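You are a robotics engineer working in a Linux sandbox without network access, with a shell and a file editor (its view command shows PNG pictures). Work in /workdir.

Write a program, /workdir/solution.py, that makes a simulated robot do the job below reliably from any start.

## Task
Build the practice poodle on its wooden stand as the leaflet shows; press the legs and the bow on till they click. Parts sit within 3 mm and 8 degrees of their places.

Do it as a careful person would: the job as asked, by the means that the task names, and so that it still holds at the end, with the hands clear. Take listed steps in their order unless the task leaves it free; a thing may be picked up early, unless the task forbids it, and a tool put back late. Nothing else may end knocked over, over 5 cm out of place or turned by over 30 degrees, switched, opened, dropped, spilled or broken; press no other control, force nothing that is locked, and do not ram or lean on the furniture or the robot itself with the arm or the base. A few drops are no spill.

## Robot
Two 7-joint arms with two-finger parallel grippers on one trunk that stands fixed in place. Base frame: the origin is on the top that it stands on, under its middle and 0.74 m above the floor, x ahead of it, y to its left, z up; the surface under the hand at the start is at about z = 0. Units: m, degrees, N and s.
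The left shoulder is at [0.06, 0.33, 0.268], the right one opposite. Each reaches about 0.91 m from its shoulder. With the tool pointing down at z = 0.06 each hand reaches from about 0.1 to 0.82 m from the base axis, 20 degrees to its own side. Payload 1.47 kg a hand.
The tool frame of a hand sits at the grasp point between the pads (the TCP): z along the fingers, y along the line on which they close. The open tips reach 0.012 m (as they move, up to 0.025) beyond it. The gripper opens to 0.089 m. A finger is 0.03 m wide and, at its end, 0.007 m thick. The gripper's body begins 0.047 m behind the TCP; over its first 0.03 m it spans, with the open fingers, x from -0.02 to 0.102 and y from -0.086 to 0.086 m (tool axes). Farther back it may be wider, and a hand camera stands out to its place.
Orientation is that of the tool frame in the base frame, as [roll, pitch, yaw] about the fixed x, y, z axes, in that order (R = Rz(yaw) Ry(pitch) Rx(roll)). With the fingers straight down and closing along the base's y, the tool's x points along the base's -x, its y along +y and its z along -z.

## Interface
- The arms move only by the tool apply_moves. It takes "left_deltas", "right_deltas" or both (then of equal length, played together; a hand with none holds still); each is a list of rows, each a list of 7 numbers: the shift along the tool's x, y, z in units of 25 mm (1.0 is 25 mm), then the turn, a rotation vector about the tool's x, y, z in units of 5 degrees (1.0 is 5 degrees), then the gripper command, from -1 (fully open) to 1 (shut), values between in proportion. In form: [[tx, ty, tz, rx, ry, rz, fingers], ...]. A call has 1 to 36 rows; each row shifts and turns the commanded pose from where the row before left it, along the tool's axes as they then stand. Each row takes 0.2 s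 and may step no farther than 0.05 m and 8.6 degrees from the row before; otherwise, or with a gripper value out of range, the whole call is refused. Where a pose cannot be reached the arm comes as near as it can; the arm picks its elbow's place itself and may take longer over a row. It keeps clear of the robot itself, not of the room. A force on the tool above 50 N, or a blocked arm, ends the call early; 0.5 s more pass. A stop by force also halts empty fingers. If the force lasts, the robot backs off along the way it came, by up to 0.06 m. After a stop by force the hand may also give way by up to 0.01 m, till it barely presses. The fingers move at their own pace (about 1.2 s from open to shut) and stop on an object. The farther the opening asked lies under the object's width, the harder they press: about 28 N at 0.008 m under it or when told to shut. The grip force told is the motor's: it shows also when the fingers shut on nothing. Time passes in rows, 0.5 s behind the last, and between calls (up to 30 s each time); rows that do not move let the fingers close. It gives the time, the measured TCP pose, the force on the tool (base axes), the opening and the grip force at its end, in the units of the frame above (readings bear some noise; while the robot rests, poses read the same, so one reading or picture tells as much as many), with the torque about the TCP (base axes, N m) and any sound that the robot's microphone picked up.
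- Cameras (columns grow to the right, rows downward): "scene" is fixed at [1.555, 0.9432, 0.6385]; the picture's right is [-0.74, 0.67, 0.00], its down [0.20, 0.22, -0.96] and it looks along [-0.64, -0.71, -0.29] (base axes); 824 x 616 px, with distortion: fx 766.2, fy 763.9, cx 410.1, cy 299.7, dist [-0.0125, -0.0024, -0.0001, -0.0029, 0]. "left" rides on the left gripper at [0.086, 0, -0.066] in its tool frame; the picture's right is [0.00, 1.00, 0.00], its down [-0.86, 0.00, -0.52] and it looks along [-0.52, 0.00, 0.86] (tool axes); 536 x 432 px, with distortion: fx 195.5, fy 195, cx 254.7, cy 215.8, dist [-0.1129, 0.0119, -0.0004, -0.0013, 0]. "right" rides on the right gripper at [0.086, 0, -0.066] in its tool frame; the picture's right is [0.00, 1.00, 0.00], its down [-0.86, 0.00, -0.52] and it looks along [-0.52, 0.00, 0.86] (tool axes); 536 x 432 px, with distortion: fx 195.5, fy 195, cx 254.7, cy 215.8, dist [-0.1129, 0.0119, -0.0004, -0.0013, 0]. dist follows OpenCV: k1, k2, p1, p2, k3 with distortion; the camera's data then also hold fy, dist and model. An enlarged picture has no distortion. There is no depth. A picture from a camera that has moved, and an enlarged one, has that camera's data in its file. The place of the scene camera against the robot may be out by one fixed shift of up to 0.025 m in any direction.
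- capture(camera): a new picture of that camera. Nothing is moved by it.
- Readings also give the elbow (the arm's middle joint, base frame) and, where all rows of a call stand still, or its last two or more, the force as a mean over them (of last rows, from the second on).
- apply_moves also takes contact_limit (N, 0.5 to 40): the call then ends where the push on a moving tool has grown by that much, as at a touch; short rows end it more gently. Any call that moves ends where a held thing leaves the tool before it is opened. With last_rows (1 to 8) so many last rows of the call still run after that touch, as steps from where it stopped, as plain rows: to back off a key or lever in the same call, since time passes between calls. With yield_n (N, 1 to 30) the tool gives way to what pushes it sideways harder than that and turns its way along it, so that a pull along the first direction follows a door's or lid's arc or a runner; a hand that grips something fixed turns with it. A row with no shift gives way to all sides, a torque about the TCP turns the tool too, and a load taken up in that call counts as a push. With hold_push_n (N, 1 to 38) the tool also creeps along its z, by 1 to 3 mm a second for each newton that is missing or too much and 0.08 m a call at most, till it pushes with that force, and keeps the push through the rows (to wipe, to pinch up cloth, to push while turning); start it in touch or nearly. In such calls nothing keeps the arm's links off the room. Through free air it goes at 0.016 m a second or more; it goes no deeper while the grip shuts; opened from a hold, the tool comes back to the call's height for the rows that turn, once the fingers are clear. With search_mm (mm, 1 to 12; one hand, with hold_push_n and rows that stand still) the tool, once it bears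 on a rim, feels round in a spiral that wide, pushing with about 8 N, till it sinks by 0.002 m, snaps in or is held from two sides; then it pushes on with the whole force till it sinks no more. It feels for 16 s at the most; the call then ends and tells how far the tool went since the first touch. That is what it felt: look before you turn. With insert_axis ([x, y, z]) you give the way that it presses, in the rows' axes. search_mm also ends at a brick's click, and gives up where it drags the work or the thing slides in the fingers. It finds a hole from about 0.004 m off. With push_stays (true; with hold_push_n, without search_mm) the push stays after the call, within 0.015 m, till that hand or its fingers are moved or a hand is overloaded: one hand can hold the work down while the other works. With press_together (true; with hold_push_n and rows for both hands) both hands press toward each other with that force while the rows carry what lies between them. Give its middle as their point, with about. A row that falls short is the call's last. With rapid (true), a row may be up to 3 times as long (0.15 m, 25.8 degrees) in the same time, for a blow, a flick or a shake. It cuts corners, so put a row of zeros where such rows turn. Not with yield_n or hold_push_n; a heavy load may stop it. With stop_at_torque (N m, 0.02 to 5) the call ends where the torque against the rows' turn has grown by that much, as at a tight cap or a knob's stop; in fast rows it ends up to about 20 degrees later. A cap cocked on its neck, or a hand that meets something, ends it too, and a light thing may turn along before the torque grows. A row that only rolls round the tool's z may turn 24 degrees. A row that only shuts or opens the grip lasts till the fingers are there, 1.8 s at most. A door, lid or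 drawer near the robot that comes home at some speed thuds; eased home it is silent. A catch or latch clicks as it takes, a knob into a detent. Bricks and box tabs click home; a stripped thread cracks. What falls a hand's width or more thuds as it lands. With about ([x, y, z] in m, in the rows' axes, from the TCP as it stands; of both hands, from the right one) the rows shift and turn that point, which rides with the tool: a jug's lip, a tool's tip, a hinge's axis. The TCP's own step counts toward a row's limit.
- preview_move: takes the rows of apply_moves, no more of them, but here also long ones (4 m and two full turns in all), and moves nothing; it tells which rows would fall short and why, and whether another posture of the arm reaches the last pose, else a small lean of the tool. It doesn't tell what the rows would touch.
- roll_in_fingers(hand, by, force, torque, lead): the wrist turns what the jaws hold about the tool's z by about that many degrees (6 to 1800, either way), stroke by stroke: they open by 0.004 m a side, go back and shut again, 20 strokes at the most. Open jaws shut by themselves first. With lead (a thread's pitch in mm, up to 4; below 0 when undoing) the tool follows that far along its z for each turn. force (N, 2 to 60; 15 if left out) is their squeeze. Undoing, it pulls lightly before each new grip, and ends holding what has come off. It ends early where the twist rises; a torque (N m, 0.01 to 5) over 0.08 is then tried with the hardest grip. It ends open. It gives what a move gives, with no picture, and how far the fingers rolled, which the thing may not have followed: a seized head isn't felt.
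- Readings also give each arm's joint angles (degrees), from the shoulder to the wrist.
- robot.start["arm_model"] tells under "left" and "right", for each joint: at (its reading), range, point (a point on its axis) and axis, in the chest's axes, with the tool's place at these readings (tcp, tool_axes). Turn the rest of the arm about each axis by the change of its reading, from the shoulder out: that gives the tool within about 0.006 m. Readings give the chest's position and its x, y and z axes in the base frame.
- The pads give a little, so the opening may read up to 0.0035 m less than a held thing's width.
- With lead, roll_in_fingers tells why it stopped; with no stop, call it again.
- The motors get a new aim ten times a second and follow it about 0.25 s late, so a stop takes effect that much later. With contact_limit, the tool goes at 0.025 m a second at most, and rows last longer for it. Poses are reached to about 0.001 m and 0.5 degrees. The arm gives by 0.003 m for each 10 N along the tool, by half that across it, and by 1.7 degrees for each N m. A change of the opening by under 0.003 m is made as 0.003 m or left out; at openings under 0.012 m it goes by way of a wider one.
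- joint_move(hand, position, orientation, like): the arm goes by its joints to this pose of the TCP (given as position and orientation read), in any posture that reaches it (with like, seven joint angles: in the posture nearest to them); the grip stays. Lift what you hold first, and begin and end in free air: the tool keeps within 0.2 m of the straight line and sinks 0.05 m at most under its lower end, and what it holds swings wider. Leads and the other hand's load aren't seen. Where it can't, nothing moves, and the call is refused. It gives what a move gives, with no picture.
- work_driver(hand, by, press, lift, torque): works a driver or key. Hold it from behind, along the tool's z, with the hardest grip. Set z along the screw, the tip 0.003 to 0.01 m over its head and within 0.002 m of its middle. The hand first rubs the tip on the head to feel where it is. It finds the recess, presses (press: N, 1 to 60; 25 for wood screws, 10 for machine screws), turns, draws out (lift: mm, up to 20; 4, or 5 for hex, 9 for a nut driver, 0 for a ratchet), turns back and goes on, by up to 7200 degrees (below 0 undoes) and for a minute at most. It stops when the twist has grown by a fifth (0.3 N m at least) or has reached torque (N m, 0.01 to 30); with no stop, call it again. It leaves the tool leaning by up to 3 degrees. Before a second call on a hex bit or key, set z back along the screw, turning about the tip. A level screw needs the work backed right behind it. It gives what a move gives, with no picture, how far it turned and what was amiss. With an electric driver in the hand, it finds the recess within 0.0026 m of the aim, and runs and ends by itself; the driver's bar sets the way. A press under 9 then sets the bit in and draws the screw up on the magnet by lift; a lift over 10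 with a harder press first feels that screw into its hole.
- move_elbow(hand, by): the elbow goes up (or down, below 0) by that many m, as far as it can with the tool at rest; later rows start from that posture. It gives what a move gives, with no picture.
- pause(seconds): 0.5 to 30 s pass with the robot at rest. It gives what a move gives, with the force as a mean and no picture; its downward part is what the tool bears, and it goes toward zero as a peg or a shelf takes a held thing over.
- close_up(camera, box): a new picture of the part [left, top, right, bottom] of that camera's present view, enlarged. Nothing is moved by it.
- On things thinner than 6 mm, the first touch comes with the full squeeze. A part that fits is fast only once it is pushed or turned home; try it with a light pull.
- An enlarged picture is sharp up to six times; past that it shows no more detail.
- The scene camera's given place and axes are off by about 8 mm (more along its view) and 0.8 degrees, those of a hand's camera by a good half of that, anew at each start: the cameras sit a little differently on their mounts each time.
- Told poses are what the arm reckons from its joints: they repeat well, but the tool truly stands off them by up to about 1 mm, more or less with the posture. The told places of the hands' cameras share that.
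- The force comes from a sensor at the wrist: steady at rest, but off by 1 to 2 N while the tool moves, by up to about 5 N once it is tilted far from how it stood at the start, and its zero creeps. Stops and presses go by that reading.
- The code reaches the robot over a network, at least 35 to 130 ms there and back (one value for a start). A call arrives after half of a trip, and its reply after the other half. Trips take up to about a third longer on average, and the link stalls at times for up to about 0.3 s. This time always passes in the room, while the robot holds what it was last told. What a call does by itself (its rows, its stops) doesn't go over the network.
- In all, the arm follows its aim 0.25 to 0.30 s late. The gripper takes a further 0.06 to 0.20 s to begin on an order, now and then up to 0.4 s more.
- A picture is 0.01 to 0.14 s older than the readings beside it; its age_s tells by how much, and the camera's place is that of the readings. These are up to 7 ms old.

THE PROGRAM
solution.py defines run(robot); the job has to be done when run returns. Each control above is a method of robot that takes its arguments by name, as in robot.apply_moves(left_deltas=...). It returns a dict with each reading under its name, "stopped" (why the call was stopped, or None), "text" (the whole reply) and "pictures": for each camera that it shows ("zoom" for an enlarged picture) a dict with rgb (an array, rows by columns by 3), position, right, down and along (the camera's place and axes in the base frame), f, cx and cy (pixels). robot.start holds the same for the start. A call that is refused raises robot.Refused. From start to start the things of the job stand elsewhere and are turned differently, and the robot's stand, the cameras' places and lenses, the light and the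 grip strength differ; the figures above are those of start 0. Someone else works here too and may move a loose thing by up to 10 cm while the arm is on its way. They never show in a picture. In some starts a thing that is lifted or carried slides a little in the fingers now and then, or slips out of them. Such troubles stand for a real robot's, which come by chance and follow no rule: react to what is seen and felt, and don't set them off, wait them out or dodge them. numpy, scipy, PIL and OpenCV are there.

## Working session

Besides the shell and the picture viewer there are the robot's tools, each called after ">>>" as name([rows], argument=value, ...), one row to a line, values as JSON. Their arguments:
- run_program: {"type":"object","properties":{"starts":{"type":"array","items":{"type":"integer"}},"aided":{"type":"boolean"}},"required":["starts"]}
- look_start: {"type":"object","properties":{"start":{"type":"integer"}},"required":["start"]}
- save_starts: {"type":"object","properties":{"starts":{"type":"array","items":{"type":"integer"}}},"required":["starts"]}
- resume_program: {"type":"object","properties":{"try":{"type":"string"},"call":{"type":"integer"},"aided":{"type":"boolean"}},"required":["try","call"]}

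Start 0 reads:
clock: 0.0
left_position: [0.4269, 0.1795, 0.2536]
left_orientation: [180.0, 0.0, -180.0]
left_force: [0.0, 0.0, 0.0]
left_wrist_torque: [0.0, 0.0, 0.0]
left_width: 0.0889
left_grasp_force: 0.0
left_joint angles: [42.7, -15.8, -18.5, 128.1, -5.4, 67.0, -153.0]
left_elbow: [0.048, 0.3642, 0.564]
right_position: [0.4443, -0.1314, 0.2874]
right_orientation: [-180.0, 0.0, 179.9]
right_force: [0.0, 0.0, 0.0]
right_wrist_torque: [0.0, 0.0, 0.0]
right_width: 0.0889
right_grasp_force: 0.1
right_joint angles: [51.3, -9.6, -22.2, 116.8, -3.8, 72.2, -149.4]
right_elbow: [0.0751, -0.3431, 0.565]
chest position: [0.0001, -0.0001, 0.2679]
chest axes: [[1.0, 0.0, 0.0], [0.0, 1.0, 0.0], [0.0, 0.0, 1.0]]
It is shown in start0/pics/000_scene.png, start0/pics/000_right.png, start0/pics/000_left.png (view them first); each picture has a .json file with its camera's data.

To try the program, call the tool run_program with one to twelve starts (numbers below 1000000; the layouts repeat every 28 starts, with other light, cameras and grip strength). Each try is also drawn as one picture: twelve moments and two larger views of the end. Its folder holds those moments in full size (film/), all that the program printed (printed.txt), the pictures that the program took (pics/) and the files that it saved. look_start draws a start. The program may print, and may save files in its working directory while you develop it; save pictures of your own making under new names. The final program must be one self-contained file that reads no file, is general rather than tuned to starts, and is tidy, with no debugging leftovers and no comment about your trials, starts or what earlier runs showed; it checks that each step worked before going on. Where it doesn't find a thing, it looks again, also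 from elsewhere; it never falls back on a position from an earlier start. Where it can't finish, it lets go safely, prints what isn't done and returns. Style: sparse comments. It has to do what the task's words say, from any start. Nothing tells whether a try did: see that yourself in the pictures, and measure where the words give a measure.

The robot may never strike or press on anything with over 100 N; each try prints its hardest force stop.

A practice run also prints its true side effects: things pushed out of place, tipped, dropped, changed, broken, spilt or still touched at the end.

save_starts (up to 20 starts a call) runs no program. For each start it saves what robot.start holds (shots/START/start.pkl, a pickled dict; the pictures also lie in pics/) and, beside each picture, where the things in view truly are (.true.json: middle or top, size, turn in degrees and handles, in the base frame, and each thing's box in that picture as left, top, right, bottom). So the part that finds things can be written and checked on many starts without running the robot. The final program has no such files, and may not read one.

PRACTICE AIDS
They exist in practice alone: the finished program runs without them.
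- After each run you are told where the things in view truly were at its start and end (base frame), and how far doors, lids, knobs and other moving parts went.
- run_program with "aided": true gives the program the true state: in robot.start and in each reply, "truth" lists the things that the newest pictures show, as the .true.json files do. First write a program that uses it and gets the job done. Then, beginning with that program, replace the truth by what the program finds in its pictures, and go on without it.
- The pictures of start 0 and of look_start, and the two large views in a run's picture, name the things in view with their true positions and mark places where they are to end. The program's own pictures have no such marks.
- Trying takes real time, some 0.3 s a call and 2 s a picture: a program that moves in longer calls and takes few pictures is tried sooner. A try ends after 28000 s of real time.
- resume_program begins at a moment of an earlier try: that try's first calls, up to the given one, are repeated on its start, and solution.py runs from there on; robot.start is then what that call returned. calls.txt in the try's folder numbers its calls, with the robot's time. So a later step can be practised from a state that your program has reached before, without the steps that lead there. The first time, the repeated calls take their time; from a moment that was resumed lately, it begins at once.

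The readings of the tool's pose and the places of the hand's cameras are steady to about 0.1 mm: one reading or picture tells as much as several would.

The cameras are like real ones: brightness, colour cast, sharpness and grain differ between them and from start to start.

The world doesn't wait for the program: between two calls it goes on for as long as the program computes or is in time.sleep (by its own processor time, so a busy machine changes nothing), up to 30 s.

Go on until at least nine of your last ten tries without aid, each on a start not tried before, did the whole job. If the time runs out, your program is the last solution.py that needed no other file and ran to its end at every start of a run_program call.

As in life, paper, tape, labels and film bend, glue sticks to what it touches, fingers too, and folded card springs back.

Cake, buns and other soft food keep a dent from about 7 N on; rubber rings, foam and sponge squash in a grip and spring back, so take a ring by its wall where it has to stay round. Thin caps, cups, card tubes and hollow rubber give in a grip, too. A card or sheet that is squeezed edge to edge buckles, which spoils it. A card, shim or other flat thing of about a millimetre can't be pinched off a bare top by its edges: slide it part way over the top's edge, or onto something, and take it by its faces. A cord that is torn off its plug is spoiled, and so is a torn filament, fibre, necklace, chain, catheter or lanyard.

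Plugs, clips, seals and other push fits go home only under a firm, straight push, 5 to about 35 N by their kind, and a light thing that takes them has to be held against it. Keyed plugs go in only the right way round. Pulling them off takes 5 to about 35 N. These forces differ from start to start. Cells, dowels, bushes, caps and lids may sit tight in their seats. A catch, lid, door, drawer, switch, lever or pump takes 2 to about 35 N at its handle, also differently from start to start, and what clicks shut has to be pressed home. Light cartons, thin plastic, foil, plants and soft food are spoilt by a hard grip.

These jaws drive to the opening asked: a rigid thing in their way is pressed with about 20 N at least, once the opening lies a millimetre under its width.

```bash
cd /workdir; ls -laR . | head -50; cat start0/pics/*.json; nproc; free -g; python3 -c "import cv2, numpy, scipy, sys; print(cv2.__version__, numpy.__version__, scipy.__version__, sys.version)"; pip list 2>/dev/null
```

```text
.:
total 16
drwxr-xr-x  4 agent agent 4096 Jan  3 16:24 .
drwxr-xr-x 22 root  root  4096 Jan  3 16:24 ..
drwxr-xr-x  2 agent agent 4096 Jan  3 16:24 pics
drwxr-xr-x  3 agent agent 4096 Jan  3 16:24 start0

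./pics:
total 8
drwxr-xr-x 2 agent agent 4096 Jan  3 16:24 .
drwxr-xr-x 4 agent agent 4096 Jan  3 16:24 ..

./start0:
total 12
drwxr-xr-x 3 agent agent 4096 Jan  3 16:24 .
drwxr-xr-x 4 agent agent 4096 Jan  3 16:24 ..
drwxr-xr-x 2 agent agent 4096 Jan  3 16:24 pics

./start0/pics:
total 1516
drwxr-xr-x 2 agent agent   4096 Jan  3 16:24 .
drwxr-xr-x 3 agent agent   4096 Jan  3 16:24 ..
-rw-r--r-- 1 agent agent    276 Jan  1  1970 000_left.json
-rw-r--r-- 1 agent agent 388406 Jan  1  1970 000_left.png
-rw-r--r-- 1 agent agent    277 Jan  1  1970 000_right.json
-rw-r--r-- 1 agent agent 350425 Jan  1  1970 000_right.png
-rw-r--r-- 1 agent agent    278 Jan  1  1970 000_scene.json
-rw-r--r-- 1 agent agent 789041 Jan  1  1970 000_scene.png
{"position": [0.3415, 0.1797, 0.3199], "right": [-0.0001, 1.0, -0.0005], "down": [0.8559, 0.0003, 0.5172], "along": [0.5172, -0.0004, -0.8559], "f": 195.5, "cx": 254.7, "cy": 215.8, "fy": 195.0, "dist": [-0.1129, 0.0119, -0.0004, -0.0013, 0], "model": "radial", "age_s": 0.05}{"position": [0.3574, -0.131, 0.3534], "right": [0.0019, 1.0, -0.0007], "down": [0.8561, -0.0013, 0.5169], "along": [0.5169, -0.0015, -0.8561], "f": 195.5, "cx": 254.7, "cy": 215.8, "fy": 195.0, "dist": [-0.1129, 0.0119, -0.0004, -0.0013, 0], "model": "radial", "age_s": 0.023}{"position": [1.555, 0.9432, 0.6385], "right": [-0.7404, 0.6722, 0.0], "down": [0.1975, 0.2176, -0.9558], "along": [-0.6425, -0.7077, -0.2939], "f": 766.2, "cx": 410.1, "cy": 299.7, "fy": 763.9, "dist": [-0.0125, -0.0024, -0.0001, -0.0029, 0], "model": "radial", "age_s": 0.031}2
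               total        used        free      shared  buff/cache   available
Mem:               3           0           3           0           0           3
Swap:              0           0           0
4.12.0 2.3.5 1.16.1 3.13.15 (main, Aug  5 2026, 12:25:43) [GCC 15.3.0]
```

View /workdir/start0/pics/000_scene.png

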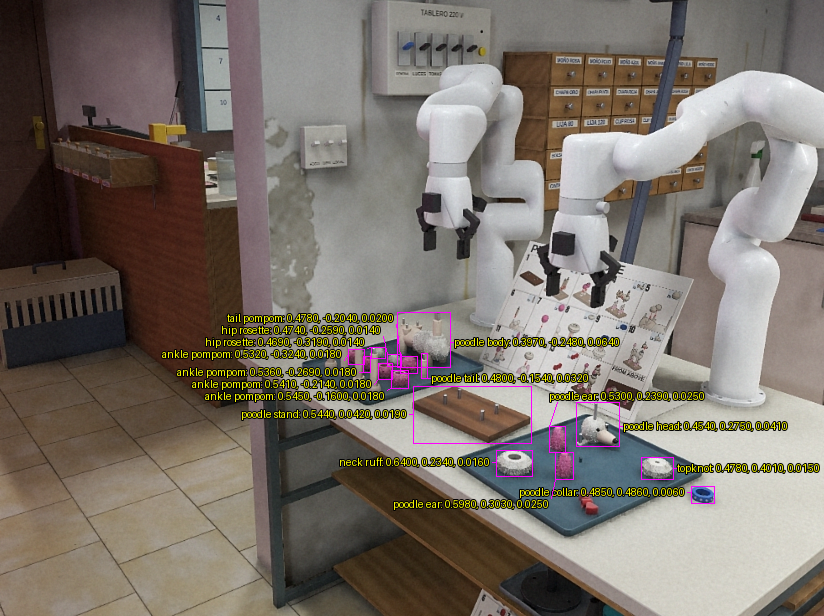

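View /workdir/start0/pics/000_right.png

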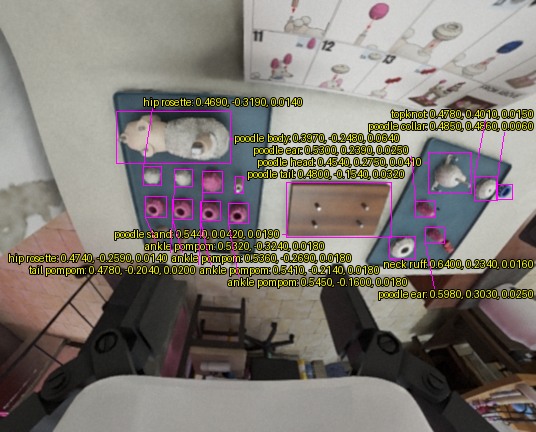

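View /workdir/start0/pics/000_left.png

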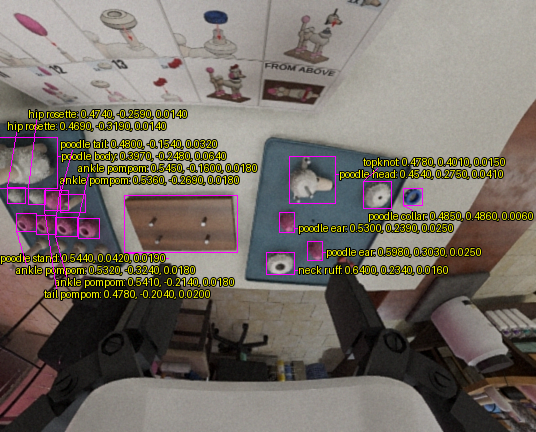

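>>> save_starts(starts=[0,1,2,3,4,5,6,7,8,9,10,11,12,13])

```text
shots/0: start.pkl, pics/000_scene.true.json, pics/000_right.true.json, pics/000_left.true.json
shots/1: start.pkl, pics/000_scene.true.json, pics/000_right.true.json, pics/000_left.true.json
shots/2: start.pkl, pics/000_scene.true.json, pics/000_right.true.json, pics/000_left.true.json
shots/3: start.pkl, pics/000_scene.true.json, pics/000_right.true.json, pics/000_left.true.json
shots/4: start.pkl, pics/000_scene.true.json, pics/000_right.true.json, pics/000_left.true.json
shots/5: start.pkl, pics/000_scene.true.json, pics/000_right.true.json, pics/000_left.true.json
shots/6: start.pkl, pics/000_scene.true.json, pics/000_right.true.json, pics/000_left.true.json
shots/7: start.pkl, pics/000_scene.true.json, pics/000_right.true.json, pics/000_left.true.json
shots/8: start.pkl, pics/000_scene.true.json, pics/000_right.true.json, pics/000_left.true.json
shots/9: start.pkl, pics/000_scene.true.json, pics/000_right.true.json, pics/000_left.true.json
shots/10: start.pkl, pics/000_scene.true.json, pics/000_right.true.json, pics/000_left.true.json
shots/11: start.pkl, pics/000_scene.true.json, pics/000_right.true.json, pics/000_left.true.json
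shots/12: start.pkl, pics/000_scene.true.json, pics/000_right.true.json, pics/000_left.true.json
shots/13: start.pkl, pics/000_scene.true.json, pics/000_right.true.json, pics/000_left.true.json
```

```bash
cd /workdir; ls shots/0 shots/0/pics; cat shots/0/pics/*scene*.true.json; python3 -c "
import pickle
s=pickle.load(open('shots/0/start.pkl','rb'))
for k,v in s.items():
    if k!='pictures': print(k, v)
print({k:list(v.keys()) for k,v in s['pictures'].items()})
"
```

```text
shots/0:
pics
start.pkl

shots/0/pics:
000_left.json
000_left.png
000_left.true.json
000_right.json
000_right.png
000_right.true.json
000_scene.json
000_scene.png
000_scene.true.json
{"time_s": 0.0, "things": [{"name": "poodle stand", "centre": [0.544, 0.042, 0.019], "size": [0.2, 0.12, 0.038], "yaw": -90.0, "tilt": 0, "foot_top_z": [0.0, 0.038], "box": [413, 386, 531, 443]}, {"name": "ankle pompom", "centre": [0.532, -0.324, 0.018], "size": [0.034, 0.034, 0.027], "yaw": 85.0, "tilt": 0, "foot_top_z": [0.004, 0.031], "box": [348, 349, 364, 364]}, {"name": "ankle pompom", "centre": [0.536, -0.269, 0.018], "size": [0.034, 0.034, 0.027], "yaw": 85.0, "tilt": 0, "foot_top_z": [0.004, 0.031], "box": [363, 356, 370, 372]}, {"name": "ankle pompom", "centre": [0.541, -0.214, 0.018], "size": [0.034, 0.034, 0.027], "yaw": 85.0, "tilt": 0, "foot_top_z": [0.004, 0.031], "box": [378, 363, 392, 379]}, {"name": "ankle pompom", "centre": [0.545, -0.16, 0.018], "size": [0.034, 0.034, 0.027], "yaw": 85.0, "tilt": 0, "foot_top_z": [0.004, 0.031], "box": [391, 370, 408, 388]}, {"name": "poodle body", "centre": [0.397, -0.248, 0.064], "size": [0.16, 0.06, 0.12], "yaw": 85.0, "tilt": 0, "foot_top_z": [0.004, 0.124], "box": [397, 312, 450, 367]}, {"name": "hip rosette", "centre": [0.469, -0.319, 0.014], "size": [0.027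, 0.027, 0.02], "yaw": 85.0, "tilt": 0, "foot_top_z": [0.004, 0.024], "box": [371, 347, 385, 358]}, {"name": "hip rosette", "centre": [0.474, -0.259, 0.014], "size": [0.027, 0.027, 0.02], "yaw": 85.0, "tilt": 0, "foot_top_z": [0.004, 0.024], "box": [387, 354, 401, 366]}, {"name": "poodle tail", "centre": [0.48, -0.154, 0.032], "size": [0.013, 0.013, 0.055], "yaw": 85.0, "tilt": 0, "foot_top_z": [0.004, 0.059], "box": [421, 353, 427, 378]}, {"name": "tail pompom", "centre": [0.478, -0.204, 0.02], "size": [0.033, 0.033, 0.032], "yaw": 85.0, "tilt": 0, "foot_top_z": [0.004, 0.036], "box": [400, 356, 417, 373]}, {"name": "neck ruff", "centre": [0.64, 0.234, 0.016], "size": [0.055, 0.055, 0.023], "yaw": 82.0, "tilt": 0, "foot_top_z": [0.004, 0.027], "box": [496, 450, 532, 476]}, {"name": "poodle collar", "centre": [0.485, 0.486, 0.006], "size": [0.033, 0.033, 0.011], "yaw": 20.0, "tilt": 0, "foot_top_z": [0.0, 0.011], "box": [691, 486, 714, 503]}, {"name": "poodle head", "centre": [0.454, 0.275, 0.041], "size": [0.076, 0.077, 0.073], "yaw": 82.0, "tilt": 0, "foot_top_z": [0.004, 0.077], "box": [576, 402, 619, 446]}, {"name": "poodle ear", "centre": [0.53, 0.239, 0.025], "size": [0.022, 0.022, 0.041], "yaw": 82.0, "tilt": 0, "foot_top_z": [0.004, 0.045], "box": [549, 426, 565, 452]}, {"name": "poodle ear", "centre": [0.598, 0.303, 0.025], "size": [0.022, 0.022, 0.041], "yaw": 85.0, "tilt": 0, "foot_top_z": [0.004, 0.045], "box": [555, 452, 573, 479]}, {"name": "topknot", "centre": [0.478, 0.401, 0.015], "size": [0.045, 0.045, 0.022], "yaw": -85.0, "tilt": 0, "foot_top_z": [0.004, 0.026], "box": [641, 457, 673, 479]}]}stopped None
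text clock: 0.0
left_position: [0.4269, 0.1795, 0.2536]
left_orientation: [180.0, 0.0, -180.0]
left_force: [0.0, 0.0, 0.0]
left_wrist_torque: [0.0, 0.0, 0.0]
left_width: 0.0889
left_grasp_force: 0.0
left_joint angles: [42.7, -15.8, -18.5, 128.1, -5.4, 67.0, -153.0]
left_elbow: [0.048, 0.3642, 0.564]
right_position: [0.4443, -0.1314, 0.2874]
right_orientation: [-180.0, 0.0, 179.9]
right_force: [0.0, 0.0, 0.0]
right_wrist_torque: [0.0, 0.0, 0.0]
right_width: 0.0889
right_grasp_force: 0.1
right_joint angles: [51.3, -9.6, -22.2, 116.8, -3.8, 72.2, -149.4]
right_elbow: [0.0751, -0.3431, 0.565]
chest position: [0.0001, -0.0001, 0.2679]
chest axes: [[1.0, 0.0, 0.0], [0.0, 1.0, 0.0], [0.0, 0.0, 1.0]]
clock 0.0
left_position [0.4269, 0.1795, 0.2536]
left_orientation [180.0, 0.0, -180.0]
left_force [0.0, 0.0, 0.0]
left_wrist_torque [0.0, 0.0, 0.0]
left_width 0.0889
left_grasp_force 0.0
left_joint angles [42.7, -15.8, -18.5, 128.1, -5.4, 67.0, -153.0]
left_elbow [0.048, 0.3642, 0.564]
right_position [0.4443, -0.1314, 0.2874]
right_orientation [-180.0, 0.0, 179.9]
right_force [0.0, 0.0, 0.0]
right_wrist_torque [0.0, 0.0, 0.0]
right_width 0.0889
right_grasp_force 0.1
right_joint angles [51.3, -9.6, -22.2, 116.8, -3.8, 72.2, -149.4]
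right_elbow [0.0751, -0.3431, 0.565]
chest position [0.0001, -0.0001, 0.2679]
chest axes [[1.0, 0.0, 0.0], [0.0, 1.0, 0.0], [0.0, 0.0, 1.0]]
arm_model {'left': {'at': [42.68, -15.79, -18.5, 128.13, -5.39, 66.95, -153.02], 'range': [[-175.0, 175.0], [-116.0, 118.0], [-175.0, 175.0], [-3.0, 181.0], [-175.0, 175.0], [-95.0, 178.0], [-175.0, 175.0]], 'point': [[0.06, 0.33, 0.0], [0.06, 0.33, 0.0], [0.0014, 0.3841, 0.282], [0.0479, 0.3638, 0.2955], [0.3591, 0.2138, 0.2326], [0.3591, 0.2138, 0.2326], [0.4269, 0.1794, 0.1356]], 'axis': [[0.0, 0.0, -1.0], [0.6779, 0.7351, 0.0], [0.2001, -0.1845, -0.9623], [0.4184, 0.9042, -0.0864], [-0.8204, 0.417, 0.3911], [0.4532, 0.8914, 0.0001], [-0.0004, 0.0, 1.0]], 'slides': [False, False, False, False, False, False, False], 'tcp': [0.4269, 0.1794, -0.0142], 'tool_axes': [[-1.0, -0.0007, -0.0004], [-0.0007, 1.0, 0.0], [0.0004, 0.0, -1.0]]}, 'right': {'at': [51.26, -9.63, -22.19, 116.75, -3.81, 72.21, -149.39], 'range': [[-175.0, 175.0], [-116.0, 118.0], [-175.0, 175.0], [-3.0, 181.0], [-175.0, 175.0], [-95.0, 178.0], [-175.0, 175.0]], 'point': [[0.06, -0.33, 0.0], [0.06, -0.33, 0.0], [0.0293, -0.3682, 0.2889], [0.0748, -0.3432, 0.297], [0.3787, -0.1701, 0.266], [0.3787, -0.1701, 0.266], [0.4442, -0.1315, 0.169]], 'axis': [[0.0, 0.0, 1.0], [-0.78, 0.6258, 0.0], [-0.1046, -0.1304, 0.9859], [-0.4892, 0.8699, 0.0632], [0.8203, 0.4835, -0.3055], [-0.5078, 0.8615, -0.0001], [0.0001, -0.0001, -1.0]], 'slides': [False, False, False, False, False, False, False], 'tcp': [0.4442, -0.1315, 0.0192], 'tool_axes': [[-1.0, 0.0015, -0.0001], [0.0015, 1.0, -0.0001], [0.0001, -0.0001, -1.0]]}}
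{'scene': ['position', 'right', 'down', 'along', 'f', 'cx', 'cy', 'fy', 'dist', 'model', 'age_s', 'rgb'], 'right': ['position', 'right', 'down', 'along', 'f', 'cx', 'cy', 'fy', 'dist', 'model', 'age_s', 'rgb'], 'left': ['position', 'right', 'down', 'along', 'f', 'cx', 'cy', 'fy', 'dist', 'model', 'age_s', 'rgb']}
```

```bash
cd /workdir; mkdir -p v; python3 -c "
from PIL import Image
import numpy as np
ims=[Image.open(f'shots/{i}/pics/000_scene.png').convert('RGB') for i in range(1,7)]
W,H=ims[0].size
o=Image.new('RGB',(W*2,H*3))
for i,m in enumerate(ims): o.paste(m.resize((W,H)),((i%2)*W,(i//2)*H))
o.save('v/a.png')
print([m.size for m in ims])
"
python3 - <<'E'
import json,glob,pickle
for i in range(14):
    d={}
    for c in ['scene','left','right']:
        for t in json.load(open(f'/workdir/shots/{i}/pics/000_{c}.true.json'))['things']:
            d[(t['name'],tuple(t['centre']))]=t
    s=pickle.load(open(f'/workdir/shots/{i}/start.pkl','rb'))
    print('---',i,s['left_position'],s['right_position'],s['chest position'],s['pictures']['scene']['position'], s['pictures']['left']['rgb'].shape, s['pictures']['left']['f'])
    if i<5:
      for k,t in sorted(d.items()): print('  ',t['name'],t['centre'],t['size'],t['yaw'],t['tilt'])
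    else:
      for k,t in sorted(d.items()):
        if t['name'] in('poodle stand','poodle body','poodle head'): print('  ',t['name'],t['centre'],t['size'],t['yaw'],t['tilt'])
E
```

```text
[(824, 616), (824, 616), (824, 616), (824, 616), (824, 616), (824, 616)]
--- 0 [0.4269, 0.1795, 0.2536] [0.4443, -0.1314, 0.2874] [0.0001, -0.0001, 0.2679] [1.555  0.9432 0.6385] (432, 536, 3) 195.5
   ankle pompom [0.532, -0.324, 0.018] [0.034, 0.034, 0.027] 85.0 0
   ankle pompom [0.536, -0.269, 0.018] [0.034, 0.034, 0.027] 85.0 0
   ankle pompom [0.541, -0.214, 0.018] [0.034, 0.034, 0.027] 85.0 0
   ankle pompom [0.545, -0.16, 0.018] [0.034, 0.034, 0.027] 85.0 0
   hip rosette [0.469, -0.319, 0.014] [0.027, 0.027, 0.02] 85.0 0
   hip rosette [0.474, -0.259, 0.014] [0.027, 0.027, 0.02] 85.0 0
   neck ruff [0.64, 0.234, 0.016] [0.055, 0.055, 0.023] 82.0 0
   poodle body [0.397, -0.248, 0.064] [0.16, 0.06, 0.12] 85.0 0
   poodle collar [0.485, 0.486, 0.006] [0.033, 0.033, 0.011] 20.0 0
   poodle ear [0.53, 0.239, 0.025] [0.022, 0.022, 0.041] 82.0 0
   poodle ear [0.598, 0.303, 0.025] [0.022, 0.022, 0.041] 85.0 0
   poodle head [0.454, 0.275, 0.041] [0.076, 0.077, 0.073] 82.0 0
   poodle stand [0.544, 0.042, 0.019] [0.2, 0.12, 0.038] -90.0 0
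   poodle tail [0.48, -0.154, 0.032] [0.013, 0.013, 0.055] 85.0 0
   tail pompom [0.478, -0.204, 0.02] [0.033, 0.033, 0.032] 85.0 0
   topknot [0.478, 0.401, 0.015] [0.045, 0.045, 0.022] -85.0 0
--- 1 [0.4184, 0.1977, 0.2788] [0.4115, -0.2124, 0.309] [-0.0, 0.0, 0.2681] [1.123  1.0838 0.7449] (432, 536, 3) 195.5
   ankle pompom [0.597, -0.364, 0.018] [0.034, 0.034, 0.027] 87.0 0
   ankle pompom [0.6, -0.309, 0.018] [0.034, 0.034, 0.027] 87.0 0
   ankle pompom [0.603, -0.254, 0.018] [0.034, 0.034, 0.027] 87.0 0
   ankle pompom [0.606, -0.199, 0.018] [0.034, 0.034, 0.027] 87.0 0
   hip rosette [0.534, -0.361, 0.014] [0.027, 0.027, 0.02] 87.0 0
   hip rosette [0.537, -0.301, 0.014] [0.027, 0.027, 0.02] 87.0 0
   neck ruff [0.642, 0.231, 0.016] [0.055, 0.055, 0.023] 88.0 0
   poodle body [0.461, -0.291, 0.064] [0.16, 0.06, 0.12] 87.0 0
   poodle collar [0.518, 0.35, 0.01] [0.033, 0.033, 0.011] 50.0 0
   poodle ear [0.532, 0.224, 0.025] [0.022, 0.022, 0.041] 88.0 0
   poodle ear [0.648, 0.388, 0.025] [0.022, 0.022, 0.041] 57.0 0
   poodle head [0.453, 0.252, 0.041] [0.076, 0.077, 0.073] 88.0 0
   poodle stand [0.556, 0.023, 0.019] [0.2, 0.12, 0.038] 84.0 0
   poodle tail [0.541, -0.196, 0.032] [0.013, 0.013, 0.055] 87.0 0
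   tail pompom [0.54, -0.246, 0.02] [0.033, 0.033, 0.032] 87.0 0
   topknot [0.584, 0.342, 0.015] [0.045, 0.045, 0.022] -115.0 0
--- 2 [0.364, 0.1448, 0.3135] [0.4031, -0.2279, 0.2743] [-0.0, -0.0001, 0.2681] [1.64   0.7798 0.9407] (432, 536, 3) 195.5
   ankle pompom [0.542, -0.378, 0.018] [0.034, 0.034, 0.027] 87.0 0
   ankle pompom [0.545, -0.323, 0.018] [0.034, 0.034, 0.027] 87.0 0
   ankle pompom [0.549, -0.268, 0.018] [0.034, 0.034, 0.027] 87.0 0
   ankle pompom [0.552, -0.213, 0.018] [0.034, 0.034, 0.027] 87.0 0
   hip rosette [0.479, -0.374, 0.014] [0.027, 0.027, 0.02] 87.0 0
   hip rosette [0.483, -0.315, 0.014] [0.027, 0.027, 0.02] 87.0 0
   neck ruff [0.654, 0.196, 0.016] [0.055, 0.055, 0.023] 81.0 0
   poodle body [0.406, -0.305, 0.064] [0.16, 0.06, 0.12] 87.0 0
   poodle collar [0.658, 0.349, 0.01] [0.033, 0.033, 0.011] 71.0 0
   poodle ear [0.544, 0.203, 0.025] [0.022, 0.022, 0.041] 81.0 0
   poodle ear [0.594, 0.379, 0.025] [0.022, 0.022, 0.041] 107.0 0
   poodle head [0.469, 0.241, 0.041] [0.076, 0.077, 0.073] 81.0 0
   poodle stand [0.525, 0.005, 0.019] [0.2, 0.12, 0.038] 87.0 0
   poodle tail [0.487, -0.21, 0.032] [0.013, 0.013, 0.055] 87.0 0
   tail pompom [0.486, -0.26, 0.02] [0.033, 0.033, 0.032] 87.0 0
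   topknot [0.518, 0.348, 0.015] [0.045, 0.045, 0.022] 162.0 0
--- 3 [0.4101, 0.2144, 0.2788] [0.4337, -0.1614, 0.2999] [0.0, 0.0001, 0.268] [1.3414 0.9212 1.3056] (432, 536, 3) 195.5
   ankle pompom [0.572, -0.28, 0.018] [0.034, 0.034, 0.027] 88.0 0
   ankle pompom [0.573, -0.225, 0.018] [0.034, 0.034, 0.027] 88.0 0
   ankle pompom [0.575, -0.17, 0.018] [0.034, 0.034, 0.027] 88.0 0
   ankle pompom [0.576, -0.115, 0.018] [0.034, 0.034, 0.027] 88.0 0
   hip rosette [0.509, -0.278, 0.014] [0.027, 0.027, 0.02] 88.0 0
   hip rosette [0.51, -0.218, 0.014] [0.027, 0.027, 0.02] 88.0 0
   neck ruff [0.619, 0.3, 0.016] [0.055, 0.055, 0.023] 88.0 0
   poodle body [0.433, -0.211, 0.064] [0.16, 0.06, 0.12] 88.0 0
   poodle collar [0.627, 0.414, 0.01] [0.033, 0.033, 0.011] -143.0 0
   poodle ear [0.509, 0.294, 0.025] [0.022, 0.022, 0.041] 88.0 0
   poodle ear [0.532, 0.331, 0.025] [0.022, 0.022, 0.041] -180.0 0
   poodle head [0.429, 0.322, 0.041] [0.076, 0.077, 0.073] 88.0 0
   poodle stand [0.535, 0.097, 0.019] [0.2, 0.12, 0.038] 103.0 0
   poodle tail [0.511, -0.113, 0.032] [0.013, 0.013, 0.055] 88.0 0
   tail pompom [0.512, -0.163, 0.02] [0.033, 0.033, 0.032] 88.0 0
   topknot [0.548, 0.524, 0.011] [0.045, 0.045, 0.022] 18.0 0
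--- 4 [0.3465, 0.1835, 0.3451] [0.4157, -0.2039, 0.2822] [0.0002, 0.0001, 0.268] [1.5592 0.9496 0.6651] (432, 536, 3) 195.5
   ankle pompom [0.526, -0.339, 0.018] [0.034, 0.034, 0.027] 89.0 0
   ankle pompom [0.527, -0.284, 0.018] [0.034, 0.034, 0.027] 89.0 0
   ankle pompom [0.528, -0.229, 0.018] [0.034, 0.034, 0.027] 89.0 0
   ankle pompom [0.529, -0.174, 0.018] [0.034, 0.034, 0.027] 89.0 0
   hip rosette [0.463, -0.338, 0.014] [0.027, 0.027, 0.02] 89.0 0
   hip rosette [0.464, -0.278, 0.014] [0.027, 0.027, 0.02] 89.0 0
   neck ruff [0.573, 0.244, 0.016] [0.055, 0.055, 0.023] 89.0 0
   poodle body [0.388, -0.271, 0.064] [0.16, 0.06, 0.12] 89.0 0
   poodle collar [0.575, 0.328, 0.01] [0.033, 0.033, 0.011] 116.0 0
   poodle ear [0.463, 0.236, 0.025] [0.022, 0.022, 0.041] 89.0 0
   poodle ear [0.464, 0.291, 0.025] [0.022, 0.022, 0.041] 89.0 0
   poodle head [0.384, 0.264, 0.041] [0.076, 0.077, 0.073] 89.0 0
   poodle stand [0.466, 0.044, 0.019] [0.2, 0.12, 0.038] 83.0 0
   poodle tail [0.464, -0.173, 0.032] [0.013, 0.013, 0.055] 89.0 0
   tail pompom [0.466, -0.223, 0.02] [0.033, 0.033, 0.032] 89.0 0
   topknot [0.575, 0.467, 0.011] [0.045, 0.045, 0.022] 77.0 0
--- 5 [0.3925, 0.2457, 0.2875] [0.4269, -0.1774, 0.3028] [-0.0, 0.0001, 0.268] [1.5943 1.2758 1.03  ] (432, 536, 3) 195.5
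   poodle body [0.367, -0.237, 0.064] [0.16, 0.06, 0.12] 82.0 0
   poodle head [0.432, 0.291, 0.041] [0.076, 0.077, 0.073] 83.0 0
   poodle stand [0.484, 0.061, 0.019] [0.2, 0.12, 0.038] 87.0 0
--- 6 [0.434, 0.1605, 0.2544] [0.4406, -0.6787, 0.2851] [0.0001, -0.0, 0.2681] [1.5203 0.8582 1.4827] (432, 536, 3) 195.5
   poodle body [0.581, -0.267, 0.064] [0.16, 0.06, 0.12] 132.0 0
   poodle head [0.218, 0.128, 0.041] [0.076, 0.077, 0.073] 131.0 0
   poodle stand [0.411, 0.02, 0.019] [0.2, 0.12, 0.038] 128.0 0
--- 7 [0.4107, 0.2148, 0.3004] [0.4515, -0.0991, 0.249] [-0.0, 0.0001, 0.268] [0.9353 1.0947 1.1797] (432, 536, 3) 195.5
   poodle body [0.408, -0.217, 0.064] [0.16, 0.06, 0.12] 94.0 0
   poodle head [0.372, 0.304, 0.041] [0.076, 0.077, 0.073] 92.0 0
   poodle stand [0.486, 0.092, 0.019] [0.2, 0.12, 0.038] 91.0 0
--- 8 [0.4019, 0.23, 0.2766] [0.3722, -0.1226, 0.3265] [0.0001, -0.0001, 0.2681] [1.0926 1.1251 0.7067] (432, 536, 3) 195.5
   poodle body [0.399, -0.268, 0.064] [0.16, 0.06, 0.12] 86.0 0
   poodle head [0.416, 0.276, 0.041] [0.076, 0.077, 0.073] 87.0 0
   poodle stand [0.526, 0.05, 0.019] [0.2, 0.12, 0.038] -94.0 0
--- 9 [0.4283, 0.1756, 0.2718] [0.3637, -0.1453, 0.3385] [0.0001, -0.0001, 0.2682] [1.0841 0.9946 1.0315] (432, 536, 3) 195.5
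   poodle body [0.41, -0.318, 0.064] [0.16, 0.06, 0.12] 89.0 0
   poodle head [0.426, 0.223, 0.041] [0.076, 0.077, 0.073] 87.0 0
   poodle stand [0.482, 0.011, 0.019] [0.2, 0.12, 0.038] 88.0 0
--- 10 [0.3891, 0.2495, 0.3424] [0.367, -0.1367, 0.3245] [-0.0001, -0.0, 0.2679] [1.6949 0.8171 0.6511] (432, 536, 3) 195.5
   poodle body [0.374, -0.236, 0.064] [0.16, 0.06, 0.12] 87.0 0
   poodle head [0.419, 0.314, 0.041] [0.076, 0.077, 0.073] 86.0 0
   poodle stand [0.476, 0.098, 0.019] [0.2, 0.12, 0.038] 91.0 0
--- 11 [0.4559, 0.1814, 0.2626] [0.3643, -0.1426, 0.3431] [-0.0, 0.0002, 0.2681] [2.0333 0.7242 1.4801] (432, 536, 3) 195.5
   poodle body [0.345, -0.269, 0.064] [0.16, 0.06, 0.12] 86.0 0
   poodle head [0.407, 0.252, 0.041] [0.076, 0.077, 0.073] 91.0 0
   poodle stand [0.465, 0.025, 0.019] [0.2, 0.12, 0.038] 88.0 0
--- 12 [0.3645, 0.1436, 0.3198] [0.4134, -0.2077, 0.3018] [0.0001, -0.0, 0.2679] [1.224  1.3331 0.988 ] (432, 536, 3) 195.5
   poodle body [0.394, -0.275, 0.064] [0.16, 0.06, 0.12] 85.0 0
   poodle head [0.438, 0.232, 0.041] [0.076, 0.077, 0.073] 79.0 0
   poodle stand [0.509, -0.011, 0.019] [0.2, 0.12, 0.038] 87.0 0
--- 13 [0.4219, 0.1902, 0.3144] [0.3597, -0.1538, 0.3461] [-0.0001, -0.0001, 0.268] [0.8542 0.8265 0.7761] (432, 536, 3) 195.5
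   poodle body [0.43, -0.266, 0.064] [0.16, 0.06, 0.12] 96.0 0
   poodle head [0.362, 0.258, 0.041] [0.076, 0.077, 0.073] 94.0 0
   poodle stand [0.5, 0.04, 0.019] [0.2, 0.12, 0.038] 100.0 0
```

View /workdir/v/a.png

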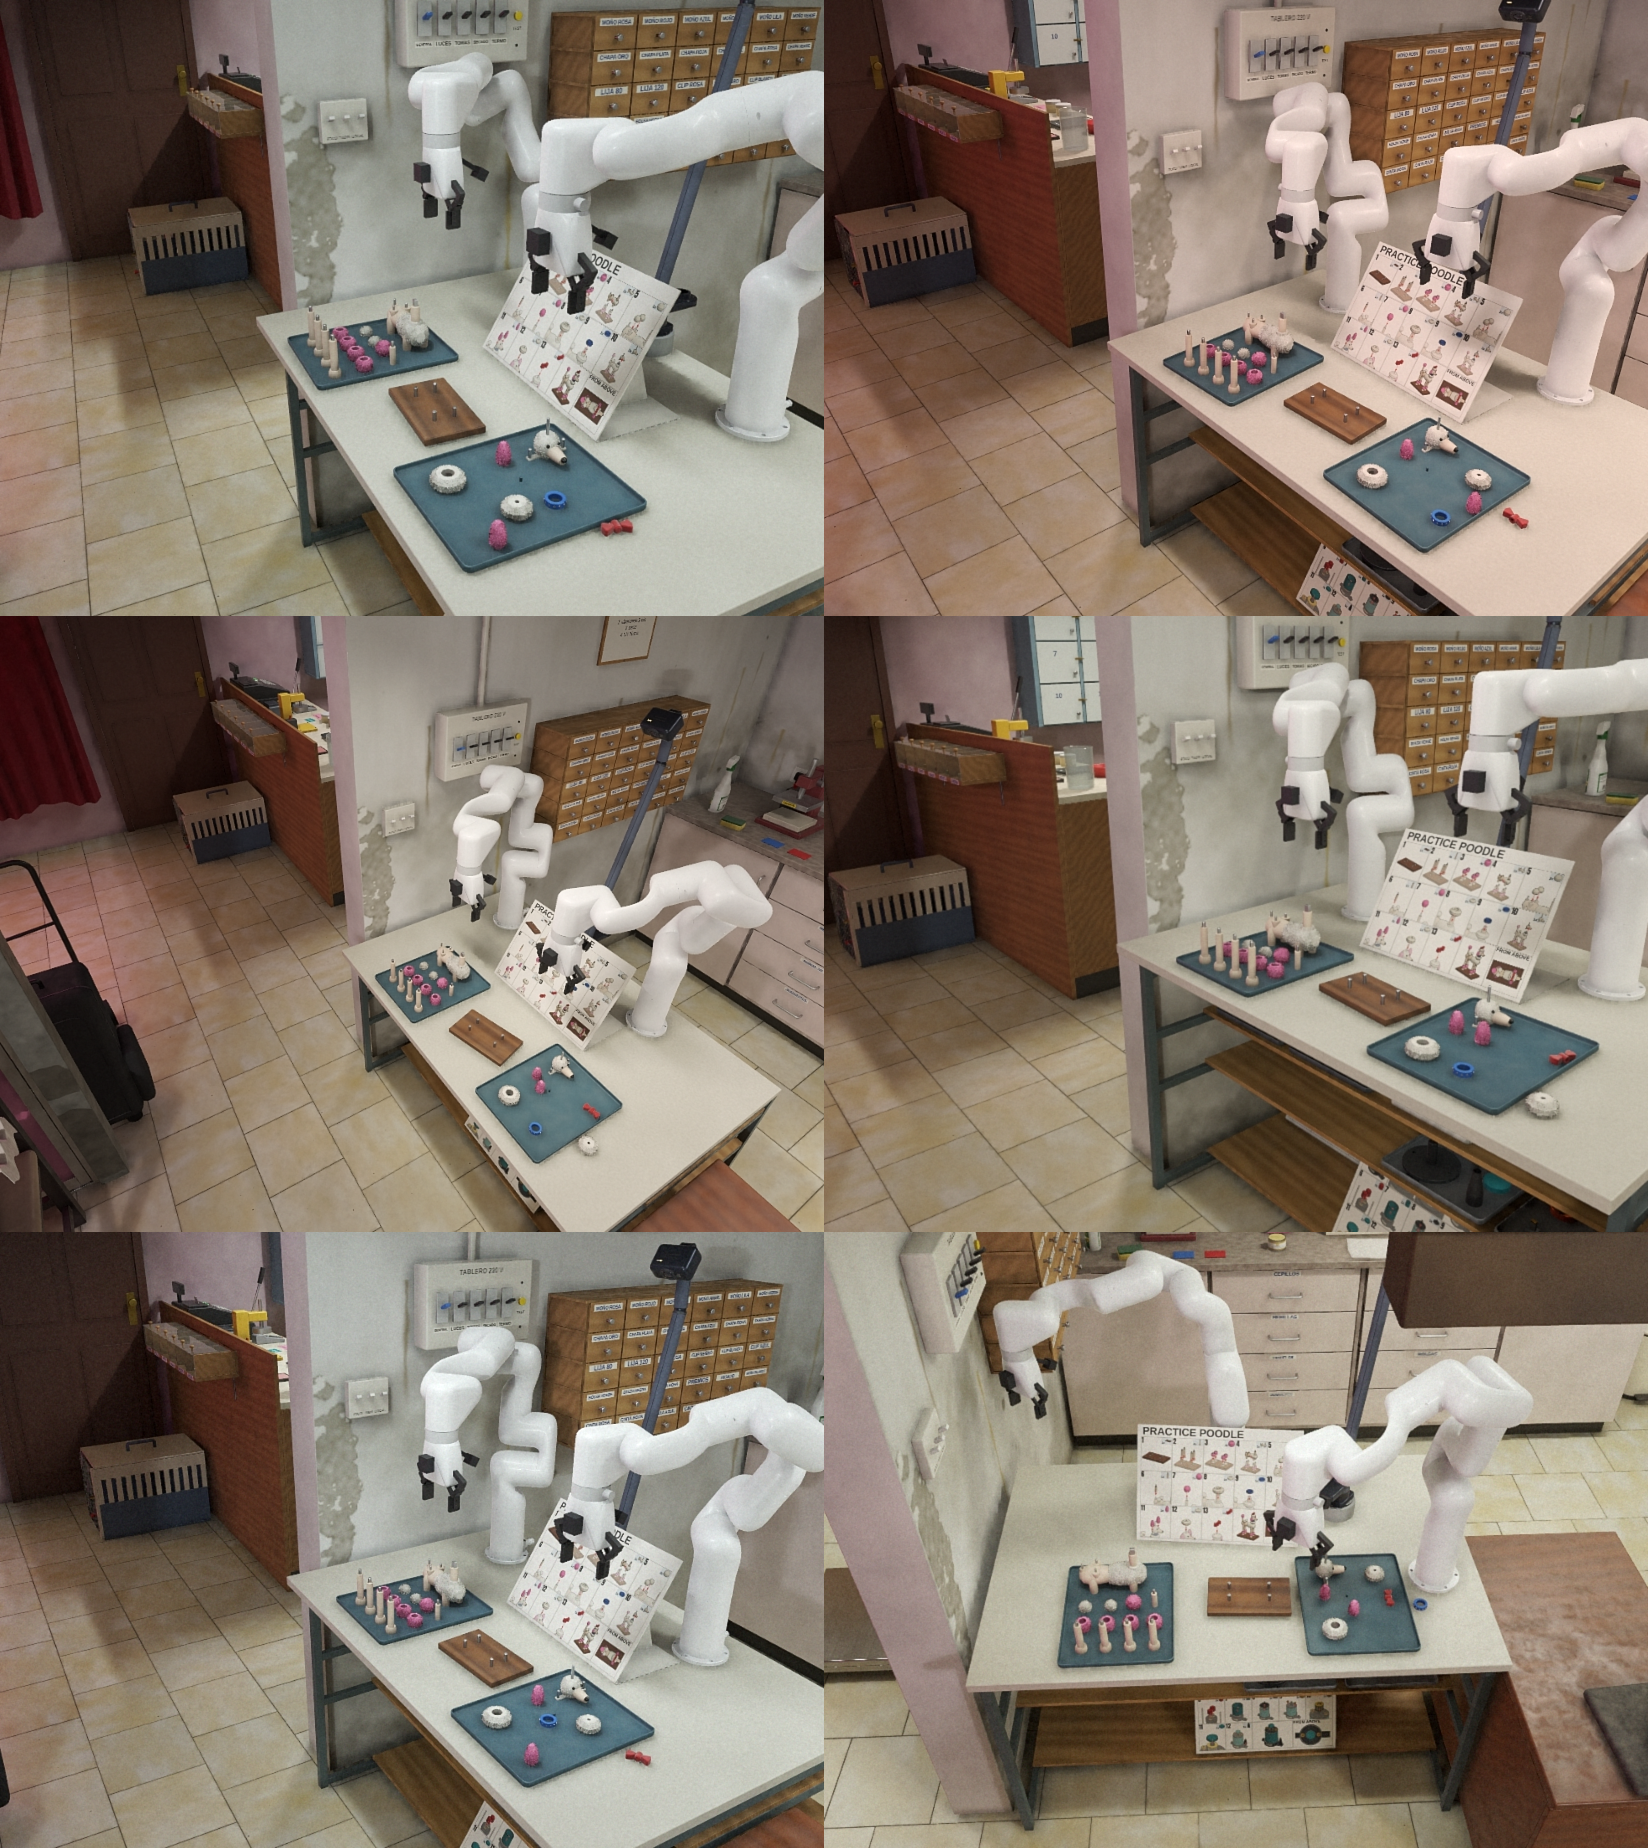

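>>> save_starts(starts=[14,15,16,17,18,19,20,21,22,23,24,25,26,27])

```text
shots/14: start.pkl, pics/000_scene.true.json, pics/000_right.true.json, pics/000_left.true.json
shots/15: start.pkl, pics/000_scene.true.json, pics/000_right.true.json, pics/000_left.true.json
shots/16: start.pkl, pics/000_scene.true.json, pics/000_right.true.json, pics/000_left.true.json
shots/17: start.pkl, pics/000_scene.true.json, pics/000_right.true.json, pics/000_left.true.json
shots/18: start.pkl, pics/000_scene.true.json, pics/000_right.true.json, pics/000_left.true.json
shots/19: start.pkl, pics/000_scene.true.json, pics/000_right.true.json, pics/000_left.true.json
shots/20: start.pkl, pics/000_scene.true.json, pics/000_right.true.json, pics/000_left.true.json
shots/21: start.pkl, pics/000_scene.true.json, pics/000_right.true.json, pics/000_left.true.json
shots/22: start.pkl, pics/000_scene.true.json, pics/000_right.true.json, pics/000_left.true.json
shots/23: start.pkl, pics/000_scene.true.json, pics/000_right.true.json, pics/000_left.true.json
shots/24: start.pkl, pics/000_scene.true.json, pics/000_right.true.json, pics/000_left.true.json
shots/25: start.pkl, pics/000_scene.true.json, pics/000_right.true.json, pics/000_left.true.json
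shots/26: start.pkl, pics/000_scene.true.json, pics/000_right.true.json, pics/000_left.true.json
shots/27: start.pkl, pics/000_scene.true.json, pics/000_right.true.json, pics/000_left.true.json
```

```bash
cd /workdir; cat > solution.py <<'E'
import numpy as np
from PIL import Image
def run(robot):
    r=robot.close_up(camera='scene', box=[520,190,770,400])
    print(r['text'], {k:(v if k!='rgb' else v.shape) for k,v in r['pictures']['zoom'].items()})
    for b in ([540,230,660,320],[640,230,760,320],[530,290,650,380],[620,300,740,390],[360,280,540,400],[490,350,630,450],[540,360,780,520]):
        r=robot.close_up(camera='scene', box=b)
    r=robot.close_up(camera='left', box=[0,0,400,200])
    print(r['text'], {k:(v if k!='rgb' else v.shape) for k,v in r['pictures']['zoom'].items()})
    print([m for m in dir(robot) if not m.startswith('_')])
E
```

```text
(no output)
```

>>> run_program(starts=[4], aided=true)

```text
start 4: the program ran to its end; ended at 1 s after 9 calls; force stops 0; side effects: none; picture: runs/003_start4/film.png
truly, at the start (base frame, m): poodle stand middle [0.466, 0.044, 0.019], turned 83.0 degrees; ankle pompom middle [0.526, -0.339, 0.018], turned 89.0 degrees; ankle pompom middle [0.527, -0.284, 0.018], turned 89.0 degrees; ankle pompom middle [0.528, -0.229, 0.018], turned 89.0 degrees; ankle pompom middle [0.529, -0.174, 0.018], turned 89.0 degrees; poodle body middle [0.388, -0.271, 0.064], turned 89.0 degrees; hip rosette middle [0.463, -0.338, 0.014], turned 89.0 degrees; hip rosette middle [0.464, -0.278, 0.014], turned 89.0 degrees; poodle tail middle [0.464, -0.173, 0.032], turned 89.0 degrees; tail pompom middle [0.466, -0.223, 0.02], turned 89.0 degrees; neck ruff middle [0.573, 0.244, 0.016], turned 89.0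 degrees; poodle collar middle [0.575, 0.328, 0.01], turned 116.0 degrees; poodle head middle [0.384, 0.264, 0.041], turned 89.0 degrees; poodle ear middle [0.463, 0.236, 0.025], turned 89.0 degrees; poodle ear middle [0.464, 0.291, 0.025], turned 89.0 degrees; topknot middle [0.575, 0.467, 0.011], turned 77.0 degrees
truly, at the end (base frame, m): poodle stand middle [0.466, 0.044, 0.019], turned 83.0 degrees; ankle pompom middle [0.526, -0.339, 0.018], turned 89.0 degrees; ankle pompom middle [0.527, -0.284, 0.018], turned 89.0 degrees; ankle pompom middle [0.528, -0.229, 0.018], turned 89.0 degrees; ankle pompom middle [0.529, -0.174, 0.018], turned 89.0 degrees; poodle body middle [0.388, -0.271, 0.064], turned 89.0 degrees; hip rosette middle [0.463, -0.338, 0.014], turned 89.0 degrees; hip rosette middle [0.464, -0.278, 0.014], turned 89.0 degrees; poodle tail middle [0.464, -0.173, 0.032], turned 89.0 degrees; tail pompom middle [0.466, -0.223, 0.02], turned 89.0 degrees; neck ruff middle [0.573, 0.244, 0.016], turned 89.0 degrees; poodle collar middle [0.575, 0.328, 0.01], turned 116.0 degrees; poodle head middle [0.384, 0.264, 0.041], turned 89.0 degrees; poodle ear middle [0.463, 0.236, 0.025], turned 89.0 degrees; poodle ear middle [0.464, 0.291, 0.025], turned 89.0 degrees; topknot middle [0.575, 0.467, 0.011], turned 77.0 degrees
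2.89 times; it has an f, cx and cy of its own {'position': array([1.5592, 0.9496, 0.6651]), 'right': array([-0.7632,  0.6461,  0.    ]), 'down': array([ 0.2012,  0.2377, -0.9503]), 'along': array([-0.614 , -0.7253, -0.3114]), 'f': 2222.9, 'cx': -272.1, 'cy': 320.2, 'age_s': 0.034, 'rgb': (613, 824, 3)}
1.01 times; it has an f, cx and cy of its own {'position': array([0.261 , 0.1838, 0.4115]), 'right': array([-0.0031,  1.    , -0.0012]), 'down': array([0.8561, 0.0032, 0.5169]), 'along': array([ 5.169e-01,  5.000e-04, -8.561e-01]), 'f': 196.8, 'cx': 343.8, 'cy': 319.0, 'age_s': 0.029, 'rgb': (434, 536, 3)}
['Refused', 'start']
```

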